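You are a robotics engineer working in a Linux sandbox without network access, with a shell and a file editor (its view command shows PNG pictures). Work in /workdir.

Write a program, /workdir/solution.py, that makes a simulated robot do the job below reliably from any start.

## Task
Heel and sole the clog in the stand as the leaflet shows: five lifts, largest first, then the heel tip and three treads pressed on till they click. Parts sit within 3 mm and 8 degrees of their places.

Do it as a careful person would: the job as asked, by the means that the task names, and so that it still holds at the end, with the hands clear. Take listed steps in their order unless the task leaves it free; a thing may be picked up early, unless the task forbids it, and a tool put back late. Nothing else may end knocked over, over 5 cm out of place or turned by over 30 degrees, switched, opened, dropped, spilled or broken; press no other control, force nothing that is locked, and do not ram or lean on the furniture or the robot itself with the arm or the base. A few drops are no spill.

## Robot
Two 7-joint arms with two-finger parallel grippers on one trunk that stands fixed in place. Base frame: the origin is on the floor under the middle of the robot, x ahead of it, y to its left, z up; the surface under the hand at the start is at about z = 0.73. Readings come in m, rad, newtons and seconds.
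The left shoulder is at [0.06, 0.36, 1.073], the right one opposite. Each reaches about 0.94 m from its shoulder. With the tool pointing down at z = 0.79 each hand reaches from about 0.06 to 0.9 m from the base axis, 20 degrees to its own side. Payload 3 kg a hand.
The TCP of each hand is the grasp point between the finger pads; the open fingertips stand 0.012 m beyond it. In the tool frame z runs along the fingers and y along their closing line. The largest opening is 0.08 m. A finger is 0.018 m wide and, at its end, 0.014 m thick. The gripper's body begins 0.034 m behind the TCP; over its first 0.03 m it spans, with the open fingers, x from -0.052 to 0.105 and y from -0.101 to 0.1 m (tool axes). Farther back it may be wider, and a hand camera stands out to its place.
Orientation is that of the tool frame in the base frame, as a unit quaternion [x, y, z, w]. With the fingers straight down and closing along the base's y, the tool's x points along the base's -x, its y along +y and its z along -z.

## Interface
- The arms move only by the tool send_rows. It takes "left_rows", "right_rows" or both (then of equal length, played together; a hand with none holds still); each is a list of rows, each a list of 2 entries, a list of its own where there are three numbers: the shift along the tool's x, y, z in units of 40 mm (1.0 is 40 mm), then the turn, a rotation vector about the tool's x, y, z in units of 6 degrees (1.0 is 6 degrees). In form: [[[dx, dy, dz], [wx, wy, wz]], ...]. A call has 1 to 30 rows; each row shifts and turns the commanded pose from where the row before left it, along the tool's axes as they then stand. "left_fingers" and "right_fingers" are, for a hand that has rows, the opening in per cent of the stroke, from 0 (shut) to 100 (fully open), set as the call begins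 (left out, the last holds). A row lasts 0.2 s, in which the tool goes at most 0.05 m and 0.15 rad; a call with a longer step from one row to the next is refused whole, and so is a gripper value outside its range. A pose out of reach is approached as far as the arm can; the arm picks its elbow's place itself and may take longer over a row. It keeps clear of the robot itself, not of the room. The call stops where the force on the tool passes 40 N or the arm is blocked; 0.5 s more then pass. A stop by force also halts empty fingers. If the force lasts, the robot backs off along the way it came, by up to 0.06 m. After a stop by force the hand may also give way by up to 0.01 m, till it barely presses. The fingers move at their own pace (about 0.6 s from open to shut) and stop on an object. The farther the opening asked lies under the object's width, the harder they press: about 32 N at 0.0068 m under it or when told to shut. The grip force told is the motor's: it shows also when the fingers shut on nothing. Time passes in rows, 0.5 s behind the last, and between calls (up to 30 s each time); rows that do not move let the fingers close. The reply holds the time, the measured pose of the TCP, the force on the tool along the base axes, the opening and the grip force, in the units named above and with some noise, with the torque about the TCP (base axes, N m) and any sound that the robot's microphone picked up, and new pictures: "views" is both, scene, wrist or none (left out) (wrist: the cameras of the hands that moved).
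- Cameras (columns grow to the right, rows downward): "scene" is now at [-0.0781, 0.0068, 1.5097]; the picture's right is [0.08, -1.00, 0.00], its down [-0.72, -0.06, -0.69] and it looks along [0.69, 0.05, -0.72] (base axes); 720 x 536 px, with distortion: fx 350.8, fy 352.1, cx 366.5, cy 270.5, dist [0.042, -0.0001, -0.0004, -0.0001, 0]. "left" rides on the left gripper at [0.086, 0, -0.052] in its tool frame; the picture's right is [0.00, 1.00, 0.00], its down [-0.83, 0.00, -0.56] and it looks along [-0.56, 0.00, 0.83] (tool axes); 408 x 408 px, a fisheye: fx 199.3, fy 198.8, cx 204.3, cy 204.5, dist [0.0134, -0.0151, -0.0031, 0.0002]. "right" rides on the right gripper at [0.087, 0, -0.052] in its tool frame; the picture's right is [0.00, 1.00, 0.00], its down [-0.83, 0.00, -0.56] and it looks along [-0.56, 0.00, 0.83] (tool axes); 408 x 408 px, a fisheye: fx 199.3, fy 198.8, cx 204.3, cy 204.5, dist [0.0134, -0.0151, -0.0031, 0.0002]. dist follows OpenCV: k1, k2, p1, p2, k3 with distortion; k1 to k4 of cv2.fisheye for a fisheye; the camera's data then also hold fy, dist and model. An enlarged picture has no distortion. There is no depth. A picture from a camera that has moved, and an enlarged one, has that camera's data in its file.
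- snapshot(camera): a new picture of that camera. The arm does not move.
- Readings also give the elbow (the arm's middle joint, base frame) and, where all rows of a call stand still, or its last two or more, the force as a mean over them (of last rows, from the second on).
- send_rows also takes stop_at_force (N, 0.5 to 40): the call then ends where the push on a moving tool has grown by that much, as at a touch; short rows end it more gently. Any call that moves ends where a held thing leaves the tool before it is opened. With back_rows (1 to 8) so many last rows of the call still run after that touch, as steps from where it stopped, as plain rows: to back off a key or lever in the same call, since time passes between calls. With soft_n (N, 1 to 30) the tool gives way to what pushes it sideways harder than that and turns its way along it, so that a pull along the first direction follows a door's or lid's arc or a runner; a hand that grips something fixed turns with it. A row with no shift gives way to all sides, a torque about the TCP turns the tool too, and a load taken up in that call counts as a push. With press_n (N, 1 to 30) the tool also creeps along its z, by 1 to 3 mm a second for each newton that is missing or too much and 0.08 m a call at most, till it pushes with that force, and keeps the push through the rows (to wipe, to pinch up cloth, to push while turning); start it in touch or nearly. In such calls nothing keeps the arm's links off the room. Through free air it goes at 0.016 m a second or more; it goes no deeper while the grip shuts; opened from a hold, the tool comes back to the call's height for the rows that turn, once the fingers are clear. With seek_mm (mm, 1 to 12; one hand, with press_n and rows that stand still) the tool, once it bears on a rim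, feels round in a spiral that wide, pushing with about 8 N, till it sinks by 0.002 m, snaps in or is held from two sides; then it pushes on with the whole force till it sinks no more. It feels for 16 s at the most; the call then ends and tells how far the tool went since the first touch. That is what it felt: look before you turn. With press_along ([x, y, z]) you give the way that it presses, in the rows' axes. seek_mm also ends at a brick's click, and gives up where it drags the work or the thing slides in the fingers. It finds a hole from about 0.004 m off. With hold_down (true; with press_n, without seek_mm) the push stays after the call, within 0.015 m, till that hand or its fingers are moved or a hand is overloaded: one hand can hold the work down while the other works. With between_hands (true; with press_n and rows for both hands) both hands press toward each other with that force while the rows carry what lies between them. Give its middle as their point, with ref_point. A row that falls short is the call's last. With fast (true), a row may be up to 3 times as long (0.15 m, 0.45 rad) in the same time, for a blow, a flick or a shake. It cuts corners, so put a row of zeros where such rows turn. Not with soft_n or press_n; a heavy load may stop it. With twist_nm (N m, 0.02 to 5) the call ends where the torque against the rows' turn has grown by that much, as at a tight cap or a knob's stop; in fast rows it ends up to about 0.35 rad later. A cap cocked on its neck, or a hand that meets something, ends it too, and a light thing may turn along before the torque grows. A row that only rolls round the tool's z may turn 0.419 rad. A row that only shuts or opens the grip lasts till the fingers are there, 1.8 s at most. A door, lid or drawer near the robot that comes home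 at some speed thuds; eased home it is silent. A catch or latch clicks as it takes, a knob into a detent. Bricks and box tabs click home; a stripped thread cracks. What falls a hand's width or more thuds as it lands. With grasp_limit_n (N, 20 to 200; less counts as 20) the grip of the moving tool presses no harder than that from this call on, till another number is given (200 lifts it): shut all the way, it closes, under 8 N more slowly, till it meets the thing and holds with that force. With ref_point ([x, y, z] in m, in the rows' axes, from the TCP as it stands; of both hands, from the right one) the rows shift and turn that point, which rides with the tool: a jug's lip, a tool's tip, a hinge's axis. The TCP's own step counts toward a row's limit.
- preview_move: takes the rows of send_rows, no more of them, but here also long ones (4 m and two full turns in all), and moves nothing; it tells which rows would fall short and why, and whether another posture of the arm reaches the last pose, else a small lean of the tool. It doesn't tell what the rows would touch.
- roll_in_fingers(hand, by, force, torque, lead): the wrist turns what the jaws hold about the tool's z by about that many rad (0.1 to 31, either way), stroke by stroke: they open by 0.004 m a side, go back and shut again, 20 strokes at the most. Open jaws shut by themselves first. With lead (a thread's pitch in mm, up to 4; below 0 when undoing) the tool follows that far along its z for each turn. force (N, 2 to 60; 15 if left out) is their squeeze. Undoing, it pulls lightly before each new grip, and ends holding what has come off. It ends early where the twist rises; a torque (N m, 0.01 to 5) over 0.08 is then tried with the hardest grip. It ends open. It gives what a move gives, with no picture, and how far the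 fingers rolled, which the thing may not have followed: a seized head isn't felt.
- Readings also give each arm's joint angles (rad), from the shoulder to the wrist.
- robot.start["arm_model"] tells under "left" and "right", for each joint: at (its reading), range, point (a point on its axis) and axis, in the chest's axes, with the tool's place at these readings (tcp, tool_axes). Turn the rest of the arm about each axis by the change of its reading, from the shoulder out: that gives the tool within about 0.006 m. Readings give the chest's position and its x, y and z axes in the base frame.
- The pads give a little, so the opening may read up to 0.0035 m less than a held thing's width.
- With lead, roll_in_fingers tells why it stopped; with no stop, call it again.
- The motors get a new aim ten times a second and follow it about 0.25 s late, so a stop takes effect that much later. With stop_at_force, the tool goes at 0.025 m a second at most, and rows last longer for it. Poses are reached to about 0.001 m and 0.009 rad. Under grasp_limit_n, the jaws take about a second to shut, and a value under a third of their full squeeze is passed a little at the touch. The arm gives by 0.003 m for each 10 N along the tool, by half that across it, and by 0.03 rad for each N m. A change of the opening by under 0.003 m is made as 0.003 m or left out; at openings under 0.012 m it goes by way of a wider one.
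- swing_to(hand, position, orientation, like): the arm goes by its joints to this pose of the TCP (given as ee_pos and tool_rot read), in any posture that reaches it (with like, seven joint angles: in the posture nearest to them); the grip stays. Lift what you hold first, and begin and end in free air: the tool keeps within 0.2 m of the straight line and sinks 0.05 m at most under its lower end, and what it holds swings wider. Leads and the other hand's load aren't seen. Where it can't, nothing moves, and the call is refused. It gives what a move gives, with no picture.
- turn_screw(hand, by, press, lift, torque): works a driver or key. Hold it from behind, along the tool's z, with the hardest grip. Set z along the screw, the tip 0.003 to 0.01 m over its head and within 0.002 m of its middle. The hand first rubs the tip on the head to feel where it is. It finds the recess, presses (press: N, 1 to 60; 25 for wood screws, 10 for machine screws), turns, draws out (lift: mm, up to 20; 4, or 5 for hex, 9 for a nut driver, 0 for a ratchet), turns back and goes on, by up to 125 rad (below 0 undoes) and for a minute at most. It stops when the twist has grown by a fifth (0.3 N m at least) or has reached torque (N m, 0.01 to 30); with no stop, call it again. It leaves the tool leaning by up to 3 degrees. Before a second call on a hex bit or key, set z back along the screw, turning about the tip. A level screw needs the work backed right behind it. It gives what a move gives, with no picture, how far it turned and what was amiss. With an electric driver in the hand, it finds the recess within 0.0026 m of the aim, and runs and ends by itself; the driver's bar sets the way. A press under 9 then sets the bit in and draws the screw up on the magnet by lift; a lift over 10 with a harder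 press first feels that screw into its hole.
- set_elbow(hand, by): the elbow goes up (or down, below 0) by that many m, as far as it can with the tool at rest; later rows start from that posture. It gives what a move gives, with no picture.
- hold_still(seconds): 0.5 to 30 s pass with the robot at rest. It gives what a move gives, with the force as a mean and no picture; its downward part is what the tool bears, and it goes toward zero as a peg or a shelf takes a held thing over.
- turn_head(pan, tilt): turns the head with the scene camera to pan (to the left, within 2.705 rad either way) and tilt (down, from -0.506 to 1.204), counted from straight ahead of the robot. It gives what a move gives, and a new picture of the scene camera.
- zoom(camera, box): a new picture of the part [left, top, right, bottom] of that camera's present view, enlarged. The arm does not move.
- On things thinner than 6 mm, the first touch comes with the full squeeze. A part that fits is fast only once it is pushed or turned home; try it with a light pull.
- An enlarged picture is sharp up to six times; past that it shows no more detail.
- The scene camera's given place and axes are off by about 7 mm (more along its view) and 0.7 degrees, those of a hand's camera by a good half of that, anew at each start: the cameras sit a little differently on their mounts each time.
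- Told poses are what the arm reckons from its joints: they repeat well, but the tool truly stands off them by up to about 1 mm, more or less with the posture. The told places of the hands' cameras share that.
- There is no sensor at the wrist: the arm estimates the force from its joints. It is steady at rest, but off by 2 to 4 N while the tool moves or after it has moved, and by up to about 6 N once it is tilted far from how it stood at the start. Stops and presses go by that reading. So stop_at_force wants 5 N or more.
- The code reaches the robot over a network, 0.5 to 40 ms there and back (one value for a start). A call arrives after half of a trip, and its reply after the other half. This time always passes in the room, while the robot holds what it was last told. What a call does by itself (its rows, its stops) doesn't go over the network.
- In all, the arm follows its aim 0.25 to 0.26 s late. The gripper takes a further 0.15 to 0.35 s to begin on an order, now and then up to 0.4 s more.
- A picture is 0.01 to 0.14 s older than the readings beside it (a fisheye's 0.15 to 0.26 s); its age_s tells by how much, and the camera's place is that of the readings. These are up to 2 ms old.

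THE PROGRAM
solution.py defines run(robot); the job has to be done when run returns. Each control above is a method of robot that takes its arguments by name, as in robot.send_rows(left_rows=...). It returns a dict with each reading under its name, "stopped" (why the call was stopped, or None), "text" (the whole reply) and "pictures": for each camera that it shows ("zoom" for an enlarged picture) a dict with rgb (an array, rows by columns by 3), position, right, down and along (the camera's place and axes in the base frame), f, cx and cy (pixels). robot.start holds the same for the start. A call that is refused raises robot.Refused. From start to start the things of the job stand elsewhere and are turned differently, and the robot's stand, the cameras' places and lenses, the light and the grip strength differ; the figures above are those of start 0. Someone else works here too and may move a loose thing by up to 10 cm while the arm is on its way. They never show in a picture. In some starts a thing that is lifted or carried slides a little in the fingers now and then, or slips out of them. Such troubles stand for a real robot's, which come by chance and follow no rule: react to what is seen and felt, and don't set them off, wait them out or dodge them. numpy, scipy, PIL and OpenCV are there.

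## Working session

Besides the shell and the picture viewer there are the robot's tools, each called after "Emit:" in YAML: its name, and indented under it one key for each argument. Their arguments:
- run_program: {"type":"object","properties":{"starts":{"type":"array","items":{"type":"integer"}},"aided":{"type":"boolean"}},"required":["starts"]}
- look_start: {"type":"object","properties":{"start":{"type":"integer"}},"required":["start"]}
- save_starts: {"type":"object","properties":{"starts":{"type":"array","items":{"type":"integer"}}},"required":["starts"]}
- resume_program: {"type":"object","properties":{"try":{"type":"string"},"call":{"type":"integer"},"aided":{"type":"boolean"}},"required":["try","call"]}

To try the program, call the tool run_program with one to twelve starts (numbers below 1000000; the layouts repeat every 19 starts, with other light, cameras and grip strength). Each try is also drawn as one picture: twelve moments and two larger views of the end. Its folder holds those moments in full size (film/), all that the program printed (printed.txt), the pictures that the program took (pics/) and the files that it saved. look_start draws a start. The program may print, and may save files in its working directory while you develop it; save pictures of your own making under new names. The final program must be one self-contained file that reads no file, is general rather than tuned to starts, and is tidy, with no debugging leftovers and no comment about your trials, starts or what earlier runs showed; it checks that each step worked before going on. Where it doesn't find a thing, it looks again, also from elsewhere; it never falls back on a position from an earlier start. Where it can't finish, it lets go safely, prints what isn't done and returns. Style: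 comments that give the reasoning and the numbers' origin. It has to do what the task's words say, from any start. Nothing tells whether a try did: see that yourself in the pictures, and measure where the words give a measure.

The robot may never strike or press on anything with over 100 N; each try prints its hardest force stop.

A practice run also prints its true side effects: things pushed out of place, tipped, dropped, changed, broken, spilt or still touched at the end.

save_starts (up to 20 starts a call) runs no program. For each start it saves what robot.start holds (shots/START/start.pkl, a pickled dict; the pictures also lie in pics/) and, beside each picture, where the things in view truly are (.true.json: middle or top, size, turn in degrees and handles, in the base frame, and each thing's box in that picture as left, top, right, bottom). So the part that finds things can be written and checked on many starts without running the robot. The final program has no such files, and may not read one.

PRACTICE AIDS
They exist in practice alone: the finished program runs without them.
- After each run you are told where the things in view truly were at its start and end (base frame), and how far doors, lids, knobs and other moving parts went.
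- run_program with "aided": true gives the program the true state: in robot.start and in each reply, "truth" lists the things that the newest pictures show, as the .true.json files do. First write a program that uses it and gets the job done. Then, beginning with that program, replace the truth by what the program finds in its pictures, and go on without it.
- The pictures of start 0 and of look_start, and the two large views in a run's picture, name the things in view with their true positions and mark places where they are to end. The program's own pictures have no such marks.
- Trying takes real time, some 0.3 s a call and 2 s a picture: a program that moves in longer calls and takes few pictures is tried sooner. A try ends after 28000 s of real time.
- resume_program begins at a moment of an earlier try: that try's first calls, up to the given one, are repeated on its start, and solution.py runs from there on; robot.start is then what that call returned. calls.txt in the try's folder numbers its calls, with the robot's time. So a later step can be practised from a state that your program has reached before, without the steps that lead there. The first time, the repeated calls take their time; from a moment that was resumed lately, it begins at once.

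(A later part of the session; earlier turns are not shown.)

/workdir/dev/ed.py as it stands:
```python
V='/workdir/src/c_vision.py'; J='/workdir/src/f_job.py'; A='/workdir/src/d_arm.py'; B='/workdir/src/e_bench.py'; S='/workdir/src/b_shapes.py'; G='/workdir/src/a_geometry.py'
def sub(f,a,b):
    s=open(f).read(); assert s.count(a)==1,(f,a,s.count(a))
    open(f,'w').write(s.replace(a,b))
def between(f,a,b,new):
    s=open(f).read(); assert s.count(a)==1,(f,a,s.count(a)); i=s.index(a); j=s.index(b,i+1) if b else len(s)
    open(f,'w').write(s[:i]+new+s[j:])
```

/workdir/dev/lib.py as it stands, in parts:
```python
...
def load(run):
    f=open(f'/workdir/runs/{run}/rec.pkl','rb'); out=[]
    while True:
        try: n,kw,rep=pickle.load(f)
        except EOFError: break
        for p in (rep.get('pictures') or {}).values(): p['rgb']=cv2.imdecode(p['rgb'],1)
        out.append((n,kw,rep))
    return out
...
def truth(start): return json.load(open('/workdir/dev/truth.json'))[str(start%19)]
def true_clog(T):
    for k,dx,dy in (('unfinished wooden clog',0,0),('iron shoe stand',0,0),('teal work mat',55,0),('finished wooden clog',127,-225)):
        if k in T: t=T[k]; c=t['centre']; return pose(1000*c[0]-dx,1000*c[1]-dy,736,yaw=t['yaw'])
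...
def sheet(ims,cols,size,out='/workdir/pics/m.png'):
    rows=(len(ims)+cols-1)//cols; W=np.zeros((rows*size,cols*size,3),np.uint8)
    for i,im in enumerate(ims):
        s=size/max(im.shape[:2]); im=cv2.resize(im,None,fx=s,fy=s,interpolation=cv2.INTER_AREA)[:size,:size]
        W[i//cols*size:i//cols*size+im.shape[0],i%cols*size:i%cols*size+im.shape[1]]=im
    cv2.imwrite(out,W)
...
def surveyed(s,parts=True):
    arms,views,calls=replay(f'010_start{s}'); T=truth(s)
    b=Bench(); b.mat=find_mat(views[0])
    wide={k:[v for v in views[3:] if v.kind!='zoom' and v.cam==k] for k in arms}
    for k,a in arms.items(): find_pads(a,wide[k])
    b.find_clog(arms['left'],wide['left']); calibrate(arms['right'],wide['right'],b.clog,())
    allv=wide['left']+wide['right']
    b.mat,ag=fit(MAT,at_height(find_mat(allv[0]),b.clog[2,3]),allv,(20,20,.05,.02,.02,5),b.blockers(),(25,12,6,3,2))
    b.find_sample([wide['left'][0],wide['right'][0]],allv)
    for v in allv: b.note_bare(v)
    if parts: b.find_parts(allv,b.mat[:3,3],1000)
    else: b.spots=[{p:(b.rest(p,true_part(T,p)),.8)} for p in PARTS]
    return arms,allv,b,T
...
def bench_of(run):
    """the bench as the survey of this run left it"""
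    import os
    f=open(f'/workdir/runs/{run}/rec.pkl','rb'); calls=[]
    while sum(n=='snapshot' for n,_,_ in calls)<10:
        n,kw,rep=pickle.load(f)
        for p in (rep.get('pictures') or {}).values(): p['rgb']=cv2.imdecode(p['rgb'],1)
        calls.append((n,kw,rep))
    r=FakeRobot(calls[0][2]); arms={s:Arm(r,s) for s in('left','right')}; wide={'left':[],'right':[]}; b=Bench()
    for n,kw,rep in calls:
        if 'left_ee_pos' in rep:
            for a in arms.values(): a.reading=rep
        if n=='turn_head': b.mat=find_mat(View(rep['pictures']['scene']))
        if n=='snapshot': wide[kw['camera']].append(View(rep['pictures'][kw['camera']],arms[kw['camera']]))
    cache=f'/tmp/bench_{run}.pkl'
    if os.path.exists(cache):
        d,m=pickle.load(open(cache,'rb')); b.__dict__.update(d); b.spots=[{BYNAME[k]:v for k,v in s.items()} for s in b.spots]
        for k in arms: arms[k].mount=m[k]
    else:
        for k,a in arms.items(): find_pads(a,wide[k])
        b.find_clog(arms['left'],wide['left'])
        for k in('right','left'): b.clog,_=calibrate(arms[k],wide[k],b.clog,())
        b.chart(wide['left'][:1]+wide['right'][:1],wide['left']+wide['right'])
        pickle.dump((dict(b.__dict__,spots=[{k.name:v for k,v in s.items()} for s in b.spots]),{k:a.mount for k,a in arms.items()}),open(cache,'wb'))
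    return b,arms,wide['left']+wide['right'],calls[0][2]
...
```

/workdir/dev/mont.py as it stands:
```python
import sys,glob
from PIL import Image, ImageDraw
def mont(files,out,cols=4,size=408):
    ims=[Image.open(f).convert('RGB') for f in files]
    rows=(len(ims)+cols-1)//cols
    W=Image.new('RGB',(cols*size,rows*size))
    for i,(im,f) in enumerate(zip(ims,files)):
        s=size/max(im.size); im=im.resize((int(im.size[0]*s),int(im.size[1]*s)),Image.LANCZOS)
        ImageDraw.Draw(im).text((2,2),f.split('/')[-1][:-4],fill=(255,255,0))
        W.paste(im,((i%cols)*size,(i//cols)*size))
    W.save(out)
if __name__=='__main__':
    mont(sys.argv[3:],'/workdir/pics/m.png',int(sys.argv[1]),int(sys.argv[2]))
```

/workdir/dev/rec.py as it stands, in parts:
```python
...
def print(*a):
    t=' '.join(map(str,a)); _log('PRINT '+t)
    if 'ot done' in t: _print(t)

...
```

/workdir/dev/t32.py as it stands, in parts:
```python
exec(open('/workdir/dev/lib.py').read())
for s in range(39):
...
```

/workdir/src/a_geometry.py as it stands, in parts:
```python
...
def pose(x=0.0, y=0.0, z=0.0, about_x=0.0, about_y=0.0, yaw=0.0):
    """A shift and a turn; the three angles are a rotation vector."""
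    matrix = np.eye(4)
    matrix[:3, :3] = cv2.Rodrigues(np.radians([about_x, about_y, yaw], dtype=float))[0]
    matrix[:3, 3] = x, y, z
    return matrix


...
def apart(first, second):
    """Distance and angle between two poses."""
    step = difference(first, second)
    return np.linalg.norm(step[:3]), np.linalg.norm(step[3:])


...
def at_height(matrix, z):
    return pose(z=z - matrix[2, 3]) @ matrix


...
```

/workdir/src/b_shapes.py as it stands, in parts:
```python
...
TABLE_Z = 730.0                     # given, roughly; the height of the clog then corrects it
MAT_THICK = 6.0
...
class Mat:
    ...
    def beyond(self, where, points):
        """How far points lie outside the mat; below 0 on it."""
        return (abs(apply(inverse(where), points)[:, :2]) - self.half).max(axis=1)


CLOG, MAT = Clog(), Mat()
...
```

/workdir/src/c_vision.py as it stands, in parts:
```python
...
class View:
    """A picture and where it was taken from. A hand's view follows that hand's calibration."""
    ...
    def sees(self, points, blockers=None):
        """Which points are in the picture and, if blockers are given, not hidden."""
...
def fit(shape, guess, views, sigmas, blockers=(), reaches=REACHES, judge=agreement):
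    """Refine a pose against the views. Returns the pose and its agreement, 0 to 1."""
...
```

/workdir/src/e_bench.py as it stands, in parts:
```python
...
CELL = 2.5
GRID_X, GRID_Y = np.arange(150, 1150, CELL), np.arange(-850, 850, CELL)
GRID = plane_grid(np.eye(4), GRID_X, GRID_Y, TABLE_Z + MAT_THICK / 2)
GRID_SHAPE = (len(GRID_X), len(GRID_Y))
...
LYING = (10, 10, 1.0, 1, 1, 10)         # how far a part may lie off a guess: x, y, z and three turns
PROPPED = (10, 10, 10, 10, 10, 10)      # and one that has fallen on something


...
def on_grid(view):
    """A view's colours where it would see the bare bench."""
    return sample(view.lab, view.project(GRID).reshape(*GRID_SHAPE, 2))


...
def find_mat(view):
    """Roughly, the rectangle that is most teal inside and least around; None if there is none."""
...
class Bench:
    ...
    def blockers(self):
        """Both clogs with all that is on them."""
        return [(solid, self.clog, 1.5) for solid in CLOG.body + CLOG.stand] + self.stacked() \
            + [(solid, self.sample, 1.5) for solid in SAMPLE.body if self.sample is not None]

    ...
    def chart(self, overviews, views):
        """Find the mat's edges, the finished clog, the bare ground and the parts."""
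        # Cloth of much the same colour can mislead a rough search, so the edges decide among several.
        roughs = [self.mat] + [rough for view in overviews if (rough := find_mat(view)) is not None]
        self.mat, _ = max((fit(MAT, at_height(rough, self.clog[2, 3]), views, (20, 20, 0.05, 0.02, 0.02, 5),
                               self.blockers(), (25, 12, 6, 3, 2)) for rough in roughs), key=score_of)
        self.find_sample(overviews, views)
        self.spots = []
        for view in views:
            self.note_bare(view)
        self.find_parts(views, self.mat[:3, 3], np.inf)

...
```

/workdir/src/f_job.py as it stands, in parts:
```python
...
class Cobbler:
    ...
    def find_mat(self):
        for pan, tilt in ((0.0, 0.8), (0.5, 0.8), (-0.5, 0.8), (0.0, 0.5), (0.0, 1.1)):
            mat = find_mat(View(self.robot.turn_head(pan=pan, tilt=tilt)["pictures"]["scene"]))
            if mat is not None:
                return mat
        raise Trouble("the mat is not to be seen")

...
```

Emit:
save_starts:
  starts: [220,221,222,223,224,225,226,227,228,229,230,231,232,233,234,235,236,237,238,239]

```text
shots/220: start.pkl, pics/000_scene.true.json, pics/000_right.true.json, pics/000_left.true.json
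shots/221: start.pkl, pics/000_scene.true.json, pics/000_right.true.json, pics/000_left.true.json
shots/222: start.pkl, pics/000_scene.true.json, pics/000_right.true.json, pics/000_left.true.json
shots/223: start.pkl, pics/000_scene.true.json, pics/000_right.true.json, pics/000_left.true.json
shots/224: start.pkl, pics/000_scene.true.json, pics/000_right.true.json, pics/000_left.true.json
shots/225: start.pkl, pics/000_scene.true.json, pics/000_right.true.json, pics/000_left.true.json
shots/226: start.pkl, pics/000_scene.true.json, pics/000_right.true.json, pics/000_left.true.json
shots/227: start.pkl, pics/000_scene.true.json, pics/000_right.true.json, pics/000_left.true.json
shots/228: start.pkl, pics/000_scene.true.json, pics/000_right.true.json, pics/000_left.true.json
shots/229: start.pkl, pics/000_scene.true.json, pics/000_right.true.json, pics/000_left.true.json
shots/230: start.pkl, pics/000_scene.true.json, pics/000_right.true.json, pics/000_left.true.json
shots/231: start.pkl, pics/000_scene.true.json, pics/000_right.true.json, pics/000_left.true.json
shots/232: start.pkl, pics/000_scene.true.json, pics/000_right.true.json, pics/000_left.true.json
shots/233: start.pkl, pics/000_scene.true.json, pics/000_right.true.json, pics/000_left.true.json
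shots/234: start.pkl, pics/000_scene.true.json, pics/000_right.true.json, pics/000_left.true.json
shots/235: start.pkl, pics/000_scene.true.json, pics/000_right.true.json, pics/000_left.true.json
shots/236: start.pkl, pics/000_scene.true.json, pics/000_right.true.json, pics/000_left.true.json
shots/237: start.pkl, pics/000_scene.true.json, pics/000_right.true.json, pics/000_left.true.json
shots/238: start.pkl, pics/000_scene.true.json, pics/000_right.true.json, pics/000_left.true.json
shots/239: start.pkl, pics/000_scene.true.json, pics/000_right.true.json, pics/000_left.true.json
```

Emit:
save_starts:
  starts: [240,241,242,243,244,245,246,247,248,249,250,251,252,253,254,255,256,257,258,259]

```text
shots/240: start.pkl, pics/000_scene.true.json, pics/000_right.true.json, pics/000_left.true.json
shots/241: start.pkl, pics/000_scene.true.json, pics/000_right.true.json, pics/000_left.true.json
shots/242: start.pkl, pics/000_scene.true.json, pics/000_right.true.json, pics/000_left.true.json
shots/243: start.pkl, pics/000_scene.true.json, pics/000_right.true.json, pics/000_left.true.json
shots/244: start.pkl, pics/000_scene.true.json, pics/000_right.true.json, pics/000_left.true.json
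shots/245: start.pkl, pics/000_scene.true.json, pics/000_right.true.json, pics/000_left.true.json
shots/246: start.pkl, pics/000_scene.true.json, pics/000_right.true.json, pics/000_left.true.json
shots/247: start.pkl, pics/000_scene.true.json, pics/000_right.true.json, pics/000_left.true.json
shots/248: start.pkl, pics/000_scene.true.json, pics/000_right.true.json, pics/000_left.true.json
shots/249: start.pkl, pics/000_scene.true.json, pics/000_right.true.json, pics/000_left.true.json
shots/250: start.pkl, pics/000_scene.true.json, pics/000_right.true.json, pics/000_left.true.json
shots/251: start.pkl, pics/000_scene.true.json, pics/000_right.true.json, pics/000_left.true.json
shots/252: start.pkl, pics/000_scene.true.json, pics/000_right.true.json, pics/000_left.true.json
shots/253: start.pkl, pics/000_scene.true.json, pics/000_right.true.json, pics/000_left.true.json
shots/254: start.pkl, pics/000_scene.true.json, pics/000_right.true.json, pics/000_left.true.json
shots/255: start.pkl, pics/000_scene.true.json, pics/000_right.true.json, pics/000_left.true.json
shots/256: start.pkl, pics/000_scene.true.json, pics/000_right.true.json, pics/000_left.true.json
shots/257: start.pkl, pics/000_scene.true.json, pics/000_right.true.json, pics/000_left.true.json
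shots/258: start.pkl, pics/000_scene.true.json, pics/000_right.true.json, pics/000_left.true.json
shots/259: start.pkl, pics/000_scene.true.json, pics/000_right.true.json, pics/000_left.true.json
```

```bash
cd /workdir && export OMP_NUM_THREADS=1 && cat > dev/heads.py <<'E'
import sys; sys.path.insert(0,'/workdir/dev')
from lib import *
H={}
for f in sorted(glob.glob('/workdir/runs/0[12]*/rec.pkl')):
    s=int(f.split('start')[1].split('/')[0]); g=open(f,'rb')
    try:
        for i in range(6):
            n,kw,rep=pickle.load(g)
            if n=='turn_head' and ('run',s) not in H:
                p=rep['pictures']['scene']; p['rgb']=cv2.imdecode(p['rgb'],1); H['run',s]=p
    except EOFError: pass
for f in glob.glob('/workdir/shots/*/start.pkl'):
    H['shot',int(f.split('/')[-2])]=pickle.load(open(f,'rb'))['pictures']['scene']
pickle.dump(H,open('/tmp/heads.pkl','wb')); print(len(H),sum(k[0]=='run' for k in H))
E
python dev/heads.py; cat > dev/t52.py <<'E'
import sys; sys.path.insert(0,'/workdir/dev')
from lib import *
H=pickle.load(open('/tmp/heads.pkl','rb')); bad=[]; rows=[]
for k,p in sorted(H.items()):
    v=View(p); true=pose(*(true_clog(truth(k[1]))[:3,3]+[55,0,0])); m=find_mat(v)
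    e=(999,0) if m is None else apart(m,true)
    lab=on_grid(v).reshape(-1,3); be=MAT.beyond(true,GRID)
    sh=np.linalg.norm(GRID[:,:2]-true[:2,3]-[130,540],axis=1)<40
    tb=(be>10)&(be<100)&(GRID[:,0]<true[0,3]-130)&(abs(GRID[:,1]-true[1,3])<300)
    rows.append(np.r_[np.median(lab[(be<-10)&(lab[:,1]<np.percentile(lab[be<-10,1],40))],axis=0),np.median(lab[sh],axis=0),np.median(lab[tb],axis=0)])
    if e[0]>30 or e[1]>5: bad.append(k); print(k,np.round(e),rows[-1].round())
rows=np.array(rows); print(len(bad),'of',len(H)); print(np.percentile(rows,[0,5,50,95,100],axis=0).round())
sheet([H[k]['rgb'][130:370,160:560,::-1] for k in bad[:12]],3,400)
E
python dev/t52.py
```

```text
138 39
('run', 6) [38.  0.] [27. -6. -5. 22. -9.  9. 30. 13. 18.]
('run', 47) [32.  0.] [ 26.  -9.  -3.  22. -11.   9.  28.  11.  18.]
('run', 57) [401.  21.] [ 28.  -5. -10.  26. -10.   7.  29.  12.  14.]
('shot', 6) [35.  0.] [20. -5. -4. 19. -8.  8. 26. 12. 16.]
('shot', 19) [43.  3.] [ 24.  -5.  -7.  27. -11.   8.  24.  10.  13.]
('shot', 31) [30.  0.] [ 25.  -6.  -3.  26. -10.  10.  28.  13.  18.]
('shot', 200) [378.  15.] [ 26.  -6.  -8.  22. -10.   6.  28.  11.  15.]
('shot', 213) [373.  15.] [ 26.  -7.  -8.  24. -12.   7.  25.   8.  13.]
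('shot', 215) [48.  0.] [24. -5. -5. 23. -8.  8. 23. 13. 16.]
('shot', 220) [33.  0.] [ 23.  -6.  -5.  25. -11.  10.  25.  11.  16.]
('shot', 228) [380.  18.] [20. -5. -5. 18. -8.  7. 21. 12. 15.]
('shot', 242) [367.  18.] [ 18.  -4. -10.  21. -10.   5.  20.   8.  10.]
('shot', 250) [347.  18.] [ 28.  -6.  -9.  28. -11.   8.  26.  10.  13.]
13 of 138
[[ 18. -11. -12.   7. -17.  -0.  20.   8.  10.]
 [ 22. -10.  -8.  21. -15.   7.  24.  10.  14.]
 [ 28.  -8.  -3.  29. -12.  12.  30.  13.  19.]
 [ 41.  -5.   1.  39.  -9.  18.  39.  17.  25.]
 [ 45.  -4.   2.  44.   1.  19.  44.  19.  28.]]
```

```bash
cd /workdir && export OMP_NUM_THREADS=1 && python - <<'E'
import sys; sys.path.insert(0,'dev')
from ed import *
between(B,'def find_mat(view):','class Relief','''def mat_in(patch):
    """The pose of the mat that is most inside a patch of the grid and least around it."""
    inner = tuple((2 * MAT.half[::-1] / CELL).astype(int))
    outer = tuple(((2 * MAT.half[::-1] + 80) / CELL).astype(int))
    best = (-np.inf, None)
    for yaw in range(-90, 90, 3):
        turn = cv2.getRotationMatrix2D((len(GRID_Y) / 2, len(GRID_X) / 2), -yaw, 1)
        turned = cv2.warpAffine(patch.astype(np.float32), turn, GRID_SHAPE[::-1])
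        within, around = (cv2.boxFilter(turned, -1, size, normalize=False, borderType=cv2.BORDER_CONSTANT)
                          for size in (inner, outer))
        _, score, _, cell = cv2.minMaxLoc(3 * within - around)
        if score > best[0]:
            column, row = cv2.invertAffineTransform(turn) @ [*cell, 1]
            best = (score, pose(GRID_X[0] + row * CELL, GRID_Y[0] + column * CELL, TABLE_Z + MAT_THICK, yaw=yaw))
    return best[1]


def find_mat(view):
    """The teal mat in a view: (pose, agreement).

    A colour cast can make green cloth as teal as the mat. So several limits of colour are tried,
    and the mat's edges decide."""
    lab, seen = on_grid(view), view.sees(GRID).reshape(GRID_SHAPE)
    roughs = [mat_in(seen & (lab[..., 1] < red) & (lab[..., 2] < yellow))
              for red, yellow in ((-2, -3), (-2, 2), (-2, 8), (2, 2), (-6, 8))]
    return max((fit(MAT, rough, [view], (20, 20, 5, 1, 1, 5), (), (40, 25, 12, 8), agreement_all_round)
                for rough in roughs), key=score_of)


''')
E
cat > dev/t52.py <<'E'
import sys; sys.path.insert(0,'/workdir/dev')
from lib import *
H=pickle.load(open('/tmp/heads.pkl','rb')); R=[]
for k,p in sorted(H.items())[int(sys.argv[1])::2]:
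    view=View(p); true=pose(*(true_clog(truth(k[1]))[:3,3]+[55,0,0]))
    lab, seen = on_grid(view), view.sees(GRID).reshape(GRID_SHAPE)
    roughs = [mat_in(seen & (lab[..., 1] < red) & (lab[..., 2] < yellow)) for red, yellow in ((-2, -3), (-2, 2), (-2, 8), (2, 2), (-6, 8))]
    F=[fit(MAT, rough, [view], (20, 20, 5, 1, 1, 5), (), (40, 25, 12, 8), agreement_all_round) for rough in roughs]
    R.append((k,[(apart(w,true)[0],apart(w,true)[1],s) for w,s in F]))
pickle.dump(R,open(f'/tmp/mat{sys.argv[1]}.pkl','wb'))
E
time (python dev/t52.py 0 & python dev/t52.py 1; wait); cat > dev/t53.py <<'E'
import pickle,numpy as np
np.set_printoptions(precision=2,suppress=True,linewidth=170)
R=sum((pickle.load(open(f'/tmp/mat{i}.pkl','rb')) for i in (0,1)),[]); A=np.array([r[1] for r in R])
print('ok per threshold',(A[:,:,0]<40).sum(axis=0),'of',len(A))
best=A[np.arange(len(A)),A[:,:,2].argmax(axis=1)]
print('best: err',np.sort(best[:,0])[-6:],'ang',np.sort(best[:,1])[-4:],'score',np.sort(best[:,2])[:8],np.median(best[:,2]))
print('false',np.sort(A[:,:,2][A[:,:,0]>60])[-10:])
for r,b in zip(R,best):
    if b[0]>35 or b[2]<.35: print(r[0],np.array(r[1])[:,[0,2]].T)
E
python dev/t53.py
```

```text
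ok per threshold [ 90 138 132 137 108] of 138
best: err [26.01 26.37 26.88 27.13 27.33 27.34] ang [7.02 9.45 9.64 9.73] score [0.51 0.54 0.54 0.54 0.57 0.58 0.58 0.59] 0.7727419043846074
false [0.24 0.24 0.24 0.24 0.25 0.25 0.25 0.26 0.26 0.26]
real	0m46.761s
user	1m31.072s
sys	0m0.893s
```

```bash
cd /workdir && export OMP_NUM_THREADS=1 && sed -i 's/(20, 20, 5, 1, 1, 5)/(20, 20, 0.05, 0.02, 0.02, 5)/' dev/t52.py && (python dev/t52.py 0 & python dev/t52.py 1; wait); python dev/t53.py; python - <<'E'
import sys; sys.path.insert(0,'dev')
from ed import *
sub(B,'''    return max((fit(MAT, rough, [view], (20, 20, 5, 1, 1, 5), (), (40, 25, 12, 8), agreement_all_round)
                for rough in roughs), key=score_of)''','''    return max((fit(MAT, rough, [view], LEVEL, (), (40, 25, 12, 8), agreement_all_round) for rough in roughs), key=score_of)''')
sub(B,'''PROPPED = (10, 10, 10, 10, 10, 10)      # and one that has fallen on something
''','''PROPPED = (10, 10, 10, 10, 10, 10)      # one that has fallen on something
LEVEL = (20, 20, 0.05, 0.02, 0.02, 5)   # and the mat
''')
sub(B,'''        # Cloth of much the same colour can mislead a rough search, so the edges decide among several.
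        roughs = [self.mat] + [rough for view in overviews if (rough := find_mat(view)) is not None]
        self.mat, _ = max((fit(MAT, at_height(rough, self.clog[2, 3]), views, (20, 20, 0.05, 0.02, 0.02, 5),
                               self.blockers(), (25, 12, 6, 3, 2)) for rough in roughs), key=score_of)
''','''        roughs = [self.mat] + [find_mat(view)[0] for view in overviews]
        self.mat, _ = max((fit(MAT, at_height(rough, self.clog[2, 3]), views, LEVEL, self.blockers(), (25, 12, 6, 3, 2))
                           for rough in roughs), key=score_of)
''')
sub(J,'''            mat = find_mat(View(self.robot.turn_head(pan=pan, tilt=tilt)["pictures"]["scene"]))
            if mat is not None:
''','''            mat, score = find_mat(View(self.robot.turn_head(pan=pan, tilt=tilt)["pictures"]["scene"]))
            if score > 0.4:                     # a rectangle that is not the mat gets about 0.25
''')
s=open('dev/lib.py').read(); s=s.replace("b.mat=find_mat(View(rep['pictures']['scene']))","b.mat=find_mat(View(rep['pictures']['scene']))[0]").replace("b.mat=find_mat(views[0])","b.mat=find_mat(views[0])[0]").replace("find_mat(allv[0])","find_mat(allv[0])[0]"); open('dev/lib.py','w').write(s)
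E
cat dev/brief.py | head -20; python dev/brief.py 027_start65 | cut -c1-150 | tail -42
```

```text
ok per threshold [ 90 138 132 137 108] of 138
best: err [30.95 31.23 31.51 31.71 33.18 34.44] ang [1.19 1.27 1.32 1.4 ] score [0.39 0.4  0.43 0.44 0.44 0.45 0.45 0.45] 0.6575052794391917
false [0.22 0.22 0.23 0.23 0.23 0.24 0.24 0.25 0.26 0.27]
import sys,re
for l in open(f'/workdir/runs/{sys.argv[1]}/log.txt'):
    m=re.match(r'\s*\[(\d+)\]',l); 
    if m: n=int(m.group(1))
    if len(sys.argv)>2 and not int(sys.argv[2])<=n<=int(sys.argv[3]): continue
    if re.search(r' (locate|posts|touch|down|seat) ',l) or 'thud' in l or 'TEST DROP' in l: continue
    l=l.replace("'",'').replace('; the commanded pose is now the measured one','').replace('send_rows: ','').replace('(','').replace(')','')
    if ' inspect ' in l:
        a,b=l.split('{'); d=sorted(re.findall(r'([a-z][a-z ]+): ([\d.]+)',b),key=lambda x:-float(x[1]))[:2]; print(a,d,end=' '); continue
    m=re.search(r' (grip|last) [a-z ]+\[(.*?)\], ([\d.]+)',l)
    if m and float(m.group(3))>.7 and max(abs(float(x)) for x in m.group(2).split(','))<4: continue
    print(re.sub(r'\s+',' ',re.sub(r'truth \[.*?\] ','',l)).strip()[:170])
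[484] inspect ball tread  [('ball tread', '0.89'), ('front tread', '0.72')] rel [152. 53. 11.] tilt 159
PRINT ball tread: there is no room for the hand round it; trying again
[496] inspect ball tread  [('ball tread', '0.88'), ('front tread', '0.72')] rel [152. 53. 11.] tilt 159
PRINT ball tread: there is no room for the hand round it; trying again
[508] inspect ball tread  [('ball tread', '0.88'), ('front tread', '0.71')] rel [152. 53. 11.] tilt 159
PRINT ball tread: there is no room for the hand round it; trying again
[520] inspect ball tread  [('ball tread', '0.89'), ('front tread', '0.71')] rel [152. 53. 11.] tilt 159
PRINT ball tread: there is no room for the hand round it; trying again
[532] inspect ball tread  [('ball tread', '0.89'), ('front tread', '0.72')] rel [152. 53. 11.] tilt 159
PRINT ball tread: there is no room for the hand round it; trying again
[544] inspect ball tread  [('ball tread', '0.88'), ('front tread', '0.72')] rel [152. 53. 11.] tilt 159
PRINT ball tread: there is no room for the hand round it; trying again
[556] inspect ball tread  [('ball tread', '0.9'), ('front tread', '0.72')] rel [152. 53. 11.] tilt 159
PRINT ball tread: there is no room for the hand round it; trying again
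[568] inspect ball tread  [('ball tread', '0.9'), ('front tread', '0.72')] rel [152. 53. 11.] tilt 159
PRINT ball tread: there is no room for the hand round it; trying again
[580] inspect ball tread  [('ball tread', '0.87'), ('front tread', '0.72')] rel [152. 53. 11.] tilt 159
PRINT ball tread: there is no room for the hand round it; trying again
[592] inspect ball tread  [('ball tread', '0.89'), ('front tread', '0.7')] rel [152. 53. 11.] tilt 159
PRINT ball tread: there is no room for the hand round it; trying again
PRINT ball tread GIVEN UP it could not be put on
[604] inspect front tread  [('front tread', '0.92'), ('ball tread', '0.5')] rel [ 246. -181. -1.] tilt 0
[607] plan front tread right, cost, 0, yaw, 0, tilt, 0, 68, 0, [ 0. , -0. , 14.5]
[618] LOST [587. 117. 890.]
[632] inspect front tread  [('front tread', '0.52'), ('ball tread', '0.47')] rel [-36. -9. 66.] tilt 39
[634] unwound -1.57, [ 0.78, -0.03, -0.55, 2.54, -0.02, 0.62, -2.37]
[637] inspect front tread  [('front tread', '0.41'), ('ball tread', '0.34')] rel [-36. -9. 66.] tilt 39
[639] unwound -1.56, [ 0.42, -0.02, -0.46, 2.54, -0.02, 0.62, -2.64]
[641] inspect front tread  [] rel [-36. -9. 66.] tilt 39
[643] inspect front tread  [] rel [-36. -9. 66.] tilt 39
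[645] inspect front tread  [] rel [-36. -9. 66.] tilt 39
[647] inspect front tread  [] rel [-36. -9. 66.] tilt 39
[649] inspect front tread  [] rel [-36. -9. 66.] tilt 39
[651] inspect front tread  [('front tread', '0.86'), ('ball tread', '0.55')] rel [-36. -9. 66.] tilt 39
[654] plan front tread left, cost, 69, yaw, -155, tilt, 40, 71, 0, [ 0.7, 1.6, 17.5]
[662] setdown front tread [410. , 90. , 730.23], 0, 0.0
[669] inspect front tread  [('front tread', '0.99'), ('ball tread', '0.48')] rel [ -10. -165. -0.] tilt 0
[672] unwound -1.54, [ 1.14, -0.02, -0.36, 2.54, -0.01, 0.62, -2.35]
[674] plan front tread left, cost, 2, yaw, 180, tilt, 0, 68, 0, [ 0. , 0. , 14.5]
[689] stopped=stopped in row 10 left hand: the force on the tool changed by as much as was asked; the commanded pose now l heard=None
[690] stopped= heard=snap
PRINT Not done: ball tread
```

```bash
cd /workdir && sed -i 's/if score > 0.4:                     # a rectangle/if score > 0.35:                    # a rectangle/' src/f_job.py && python dev/brief.py 027_start61 | cut -c1-150 | grep -n "ball tread" | head -12; echo; awk '/locate toe plate/{f=1} f' runs/027_start59/log.txt | head -1; python dev/brief.py 027_start59 | cut -c1-130 | awk '/inspect toe plate/{f=1} f' | head -50
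```

```text
33:[306] inspect heel tip  [('ball tread', '0.46'), ('front tread', '0.46')] rel [-44. -6. 58.] tilt 36
50:[385] inspect toe plate  [('toe plate', '0.99'), ('ball tread', '0.37')] rel [184. -62. 5.] tilt 0
55:[420] inspect toe plate  [('front tread', '0.29'), ('ball tread', '0.28')] rel [-47. 6. 55.] tilt 33
60:[430] inspect toe plate  [('ball tread', '0.39'), ('front tread', '0.36')] rel [-47. 6. 55.] tilt 33
61:[432] inspect toe plate  [('toe plate', '0.83'), ('ball tread', '0.45')] rel [-47. 6. 55.] tilt 33
70:[474] inspect toe plate  [('toe plate', '0.88'), ('ball tread', '0.42')] rel [-47. 6. 55.] tilt 33
74:[492] inspect toe plate  [('toe plate', '0.87'), ('ball tread', '0.42')] rel [-47. 6. 55.] tilt 33
79:[514] inspect toe plate  [('toe plate', '0.72'), ('ball tread', '0.38')] rel [-47. 6. 55.] tilt 33
83:[532] inspect toe plate  [('toe plate', '0.87'), ('ball tread', '0.35')] rel [ -3. -165. -1.] tilt 0
86:[564] inspect ball tread  [('ball tread', '0.99'), ('front tread', '0.44')] rel [279. -34. 5.] tilt 0
87:[567] plan ball tread right, cost, 0, yaw, 90, tilt, 0, 41, 0, [-0. , 0. , 14.5]
89:[590] inspect ball tread  [('ball tread', '0.71'), ('front tread', '0.57')] rel [78. 76. 5.] tilt 180

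[351] locate toe plate 
[353] inspect toe plate  [('toe plate', '1.0'), ('ball tread', '0.39')] rel [308. -64. 4.] tilt 0
[356] plan toe plate right, cost, 1, yaw, 90, tilt, 0, 41, 0, [ 0. , -0. , 14.9]
[363] stopped=stopped in row 4 right hand: the held thing left the tool heard=None
PRINT toe plate: stopped in row 4 right hand: the held thing left the tool; trying again
[364] LOST [ 560. -430. 862.]
[377] inspect toe plate  [('toe plate', '1.0'), ('ball tread', '0.43')] rel [308. -63. 4.] tilt 0
[380] plan toe plate right, cost, 3, yaw, -90, tilt, 0, 41, 0, [-0. , 0. , 14.8]
[391] LOST [638. -74. 890.]
[404] inspect toe plate  [] rel [-46. 14. 57.] tilt 142
[408] inspect toe plate  [('ball tread', '0.35'), ('front tread', '0.31')] rel [-46. 14. 57.] tilt 142
[410] unwound -1.56, [ 0.71, -0.02, -0.53, 2.54, -0.02, 0.62, -2.42]
[413] inspect toe plate  [('front tread', '0.31')] rel [-46. 14. 57.] tilt 142
[415] inspect toe plate  [('toe plate', '0.45'), ('ball tread', '0.42')] rel [-46. 14. 57.] tilt 142
[417] inspect toe plate  [('toe plate', '0.72'), ('front tread', '0.53')] rel [-46. 14. 57.] tilt 142
[422] plan toe plate left, cost, 123, yaw, 75, tilt, 40, 72, -16, [ -1.9, -12.8, -9. ]
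[424] last toe plate [-0., -0., 0., 0., -0., 0.], 0.0
PRINT toe plate: it has moved; trying again
[438] inspect toe plate  [('toe plate', '0.57'), ('front tread', '0.52')] rel [-46. 14. 57.] tilt 142
[440] inspect toe plate  [('front tread', '0.42'), ('toe plate', '0.29')] rel [-46. 14. 57.] tilt 142
[442] inspect toe plate  [('ball tread', '0.52'), ('front tread', '0.45')] rel [-46. 14. 57.] tilt 142
[444] inspect toe plate  [('toe plate', '0.78'), ('front tread', '0.54')] rel [-46. 14. 57.] tilt 142
[448] plan toe plate left, cost, 151, yaw, -70, tilt, 40, 73, -16, [-2.4, 12.6, 18.5]
[450] last toe plate [ 0., -0., -0., 0., 0., 0.], 0.0
PRINT toe plate: it has moved; trying again
[464] inspect toe plate  [('toe plate', '0.78'), ('front tread', '0.5')] rel [-46. 14. 57.] tilt 142
[467] plan toe plate right, cost, 98, yaw, -20, tilt, 40, 52, 0, [-9.7, -0.2, 19.3]
[469] last toe plate [ 0., 0., 0., -0., -0., -0.], 0.0
PRINT toe plate: it has moved; trying again
[482] inspect toe plate  [('toe plate', '0.77'), ('front tread', '0.53')] rel [-46. 14. 57.] tilt 142
[486] plan toe plate left, cost, 174, yaw, -75, tilt, 40, 72, -16, [-2.1, 13. , 19.3]
[488] last toe plate [-0., -0., 0., 0., 0., -0.], 0.0
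PRINT toe plate: it has moved; trying again
[502] inspect toe plate  [('toe plate', '0.74'), ('front tread', '0.54')] rel [-46. 14. 57.] tilt 142
[505] plan toe plate right, cost, 122, yaw, -20, tilt, 50, 52, 0, [-9.9, -0.8, 17.1]
[507] last toe plate [-0., -0., 0., 0., 0., 0.], 0.0
PRINT toe plate: it has moved; trying again
[520] inspect toe plate  [('toe plate', '0.73'), ('front tread', '0.56')] rel [-46. 14. 57.] tilt 142
[524] plan toe plate left, cost, 201, yaw, -75, tilt, 40, 72, -16, [-2.3, 13.2, 19.7]
[526] last toe plate [ 0., -0., 0., 0., 0., -0.], 0.0
PRINT toe plate: it has moved; trying again
[535] unwound -1.55, [ 0.9 , -0.02, -0.4 , 2.54, -0.02, 0.63, -1.06]
[542] inspect toe plate  [('toe plate', '0.77'), ('front tread', '0.55')] rel [-46. 14. 57.] tilt 142
[546] plan toe plate left, cost, 225, yaw, -70, tilt, 40, 73, -16, [-2.2, 12.4, 18.2]
[548] last toe plate [ 0., -0., -0., 0., 0., -0.], 0.0
PRINT toe plate: it has moved; trying again
[557] unwound -1.56, [ 0.87, -0.02, -0.38, 2.54, -0.01, 0.62, -1.07]
[564] inspect toe plate  [('toe plate', '0.78'), ('front tread', '0.55')] rel [-46. 14. 57.] tilt 142
PRINT toe plate: there is no room for the hand round it; trying again
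[576] inspect toe plate  [('front tread', '0.55'), ('toe plate', '0.51')] rel [-46. 14. 57.] tilt 142
[579] inspect toe plate  [('front tread', '0.27')] rel [-46. 14. 57.] tilt 142
```

```bash
cd /workdir/runs && python ../dev/mont.py 4 320 027_start59/d{417_inspect,424_last,464_inspect,469_last}.jpg 027_start61/d{432_inspect,474_inspect,590_inspect}.jpg 027_start65/d484_inspect.jpg; python ../dev/brief.py 027_start61 430 640 2>/dev/null | cut -c1-150; cd /workdir;  python dev/brief.py 027_start61 430 625 | cut -c1-140
```

```text
[430] inspect toe plate  [('ball tread', '0.39'), ('front tread', '0.36')] rel [-47. 6. 55.] tilt 33
[432] inspect toe plate  [('toe plate', '0.83'), ('ball tread', '0.45')] rel [-47. 6. 55.] tilt 33
[435] plan toe plate left, cost, 80, yaw, -5, tilt, 30, 58, 0, [-12.9, 0.4, 19.1]
[437] last toe plate [ 0., -0., 0., 0., -0., 0.], 0.0
PRINT toe plate: it has moved; trying again
[452] inspect toe plate  [('toe plate', '0.74'), ('front tread', '0.4')] rel [-47. 6. 55.] tilt 33
[455] plan toe plate left, cost, 107, yaw, -5, tilt, 30, 58, 0, [-13.3, 0.6, 19.9]
[457] last toe plate [-0., -0., 0., 0., 0., -0.], 0.0
PRINT toe plate: it has moved; trying again
[472] unwound -1.55, [ 0.94, -0.02, -0.39, 2.54, -0.02, 0.62, -1.01]
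[474] inspect toe plate  [('toe plate', '0.88'), ('ball tread', '0.42')] rel [-47. 6. 55.] tilt 33
[477] plan toe plate left, cost, 129, yaw, -5, tilt, 30, 58, 0, [-12.7, 0.3, 18.7]
[479] last toe plate [0., 0., 0., 0., 0., 0.], 0.0
PRINT toe plate: it has moved; trying again
[492] inspect toe plate  [('toe plate', '0.87'), ('ball tread', '0.42')] rel [-47. 6. 55.] tilt 33
[495] plan toe plate left, cost, 155, yaw, -5, tilt, 30, 58, 0, [-12.9, 0.4, 19. ]
[497] last toe plate [ 0., 0., 0., -0., -0., -0.], 0.0
PRINT toe plate: it has moved; trying again
[506] unwound 1.51, [ 0.27, -0.02, 0.37, 2.54, 0.02, 0.62, -0.94]
[514] inspect toe plate  [('toe plate', '0.72'), ('ball tread', '0.38')] rel [-47. 6. 55.] tilt 33
[517] plan toe plate left, cost, 132, yaw, -20, tilt, 50, 68, -8, [-10.9, -0.3, 18.8]
[525] grip toe plate [-0.09, -1.35, -2.07, -0.36, 7.5 , -8.58], 0.95, 46.9
[525] setdown toe plate [410. , -10. , 730.05], 0, 0.0
[532] inspect toe plate  [('toe plate', '0.87'), ('ball tread', '0.35')] rel [ -3. -165. -1.] tilt 0
[536] plan toe plate left, cost, 0, yaw, 90, tilt, 0, 41, 0, [ 0. , 0. , 14.5]
[556] stopped= heard=snap
[564] inspect ball tread  [('ball tread', '0.99'), ('front tread', '0.44')] rel [279. -34. 5.] tilt 0
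[567] plan ball tread right, cost, 0, yaw, 90, tilt, 0, 41, 0, [-0. , 0. , 14.5]
[578] LOST [628. -86. 890.]
[590] inspect ball tread  [('ball tread', '0.71'), ('front tread', '0.57')] rel [78. 76. 5.] tilt 180
PRINT ball tread: there is no room for the hand round it; trying again
[602] inspect ball tread  [('ball tread', '0.68'), ('front tread', '0.51')] rel [78. 76. 5.] tilt 180
PRINT ball tread: there is no room for the hand round it; trying again
[614] inspect ball tread  [('ball tread', '0.73'), ('front tread', '0.57')] rel [78. 76. 5.] tilt 180
PRINT ball tread: there is no room for the hand round it; trying again
[626] inspect ball tread  [('ball tread', '0.7'), ('front tread', '0.56')] rel [78. 76. 5.] tilt 180
PRINT ball tread: there is no room for the hand round it; trying again
[638] inspect ball tread  [('ball tread', '0.66'), ('front tread', '0.55')] rel [78. 76. 5.] tilt 180
PRINT ball tread: there is no room for the hand round it; trying again
[430] inspect toe plate  [('ball tread', '0.39'), ('front tread', '0.36')] rel [-47. 6. 55.] tilt 33
[432] inspect toe plate  [('toe plate', '0.83'), ('ball tread', '0.45')] rel [-47. 6. 55.] tilt 33
[435] plan toe plate left, cost, 80, yaw, -5, tilt, 30, 58, 0, [-12.9, 0.4, 19.1]
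[437] last toe plate [ 0., -0., 0., 0., -0., 0.], 0.0
PRINT toe plate: it has moved; trying again
[452] inspect toe plate  [('toe plate', '0.74'), ('front tread', '0.4')] rel [-47. 6. 55.] tilt 33
[455] plan toe plate left, cost, 107, yaw, -5, tilt, 30, 58, 0, [-13.3, 0.6, 19.9]
[457] last toe plate [-0., -0., 0., 0., 0., -0.], 0.0
PRINT toe plate: it has moved; trying again
[472] unwound -1.55, [ 0.94, -0.02, -0.39, 2.54, -0.02, 0.62, -1.01]
[474] inspect toe plate  [('toe plate', '0.88'), ('ball tread', '0.42')] rel [-47. 6. 55.] tilt 33
[477] plan toe plate left, cost, 129, yaw, -5, tilt, 30, 58, 0, [-12.7, 0.3, 18.7]
[479] last toe plate [0., 0., 0., 0., 0., 0.], 0.0
PRINT toe plate: it has moved; trying again
[492] inspect toe plate  [('toe plate', '0.87'), ('ball tread', '0.42')] rel [-47. 6. 55.] tilt 33
[495] plan toe plate left, cost, 155, yaw, -5, tilt, 30, 58, 0, [-12.9, 0.4, 19. ]
[497] last toe plate [ 0., 0., 0., -0., -0., -0.], 0.0
PRINT toe plate: it has moved; trying again
[506] unwound 1.51, [ 0.27, -0.02, 0.37, 2.54, 0.02, 0.62, -0.94]
[514] inspect toe plate  [('toe plate', '0.72'), ('ball tread', '0.38')] rel [-47. 6. 55.] tilt 33
[517] plan toe plate left, cost, 132, yaw, -20, tilt, 50, 68, -8, [-10.9, -0.3, 18.8]
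[525] grip toe plate [-0.09, -1.35, -2.07, -0.36, 7.5 , -8.58], 0.95, 46.9
[525] setdown toe plate [410. , -10. , 730.05], 0, 0.0
[532] inspect toe plate  [('toe plate', '0.87'), ('ball tread', '0.35')] rel [ -3. -165. -1.] tilt 0
[536] plan toe plate left, cost, 0, yaw, 90, tilt, 0, 41, 0, [ 0. , 0. , 14.5]
[556] stopped= heard=snap
[564] inspect ball tread  [('ball tread', '0.99'), ('front tread', '0.44')] rel [279. -34. 5.] tilt 0
[567] plan ball tread right, cost, 0, yaw, 90, tilt, 0, 41, 0, [-0. , 0. , 14.5]
[578] LOST [628. -86. 890.]
[590] inspect ball tread  [('ball tread', '0.71'), ('front tread', '0.57')] rel [78. 76. 5.] tilt 180
PRINT ball tread: there is no room for the hand round it; trying again
[602] inspect ball tread  [('ball tread', '0.68'), ('front tread', '0.51')] rel [78. 76. 5.] tilt 180
PRINT ball tread: there is no room for the hand round it; trying again
[614] inspect ball tread  [('ball tread', '0.73'), ('front tread', '0.57')] rel [78. 76. 5.] tilt 180
PRINT ball tread: there is no room for the hand round it; trying again
```

View /workdir/pics/m.png

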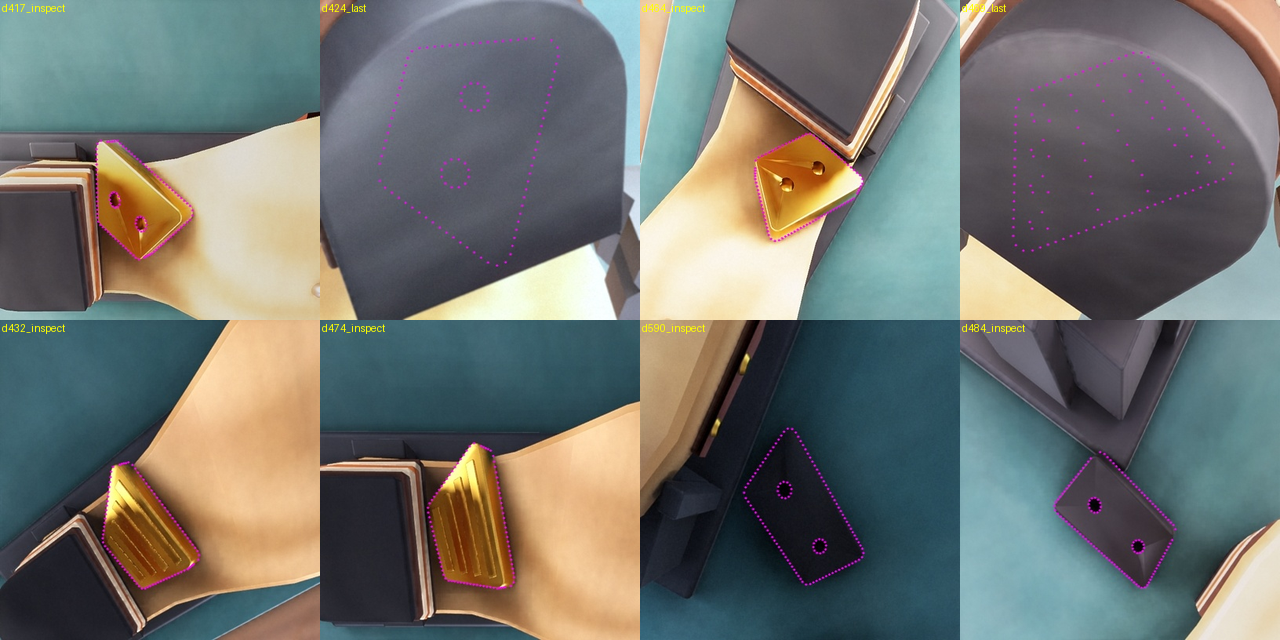

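```bash
cd /workdir; ls; wc -l src/*.py; cat dev/build.sh; ls dev
```

```text
__pycache__
dev
pics
runs
shots
solution.py
src
start0
   133 src/a_geometry.py
   290 src/b_shapes.py
   374 src/c_vision.py
   177 src/d_arm.py
   398 src/e_bench.py
   587 src/f_job.py
  1959 total
#!/bin/bash
# usage: dev/build.sh [final | extra files...]
cd /workdir
if [ "$1" = final ]; then cat src/*.py | grep -v 'DBG(' > solution.py; else cat src/*.py "$@" dev/rec.py > solution.py; fi
python3 -m py_compile solution.py && wc -l solution.py
base.py
batch.py
brief.py
build.sh
calls.py
e1.py
e2.py
e3.py
e4.py
e5.py
e6.py
e7.py
e8.py
e9.py
ed.py
g1.py
g2.py
g3.py
g4.py
g5.py
g6.py
g7.py
g8.py
geo.py
heads.py
joints.py
lib.py
log.py
mont.py
prep.py
rec.py
res.py
src_025
sum.py
t1.py
t10.py
t11.py
t12.py
t13.py
t14.py
t15.py
t16.py
t17.py
t18.py
t19.py
t2.py
t20.py
t21.py
t22.py
t23.py
t24.py
t25.py
t26.py
t27.py
t28.py
t29.py
t3.py
t30.py
t31.py
t32.py
t33.py
t34.py
t35.py
t36.py
t4.py
t40.py
t41.py
t42.py
t43.py
t44.py
t45.py
t46.py
t47.py
t48.py
t49.py
t5.py
t50.py
t51.py
t52.py
t53.py
t6.py
t7.py
t8.py
t9.py
truth.json
why.py
x1.py
x2.py
x3.py
```

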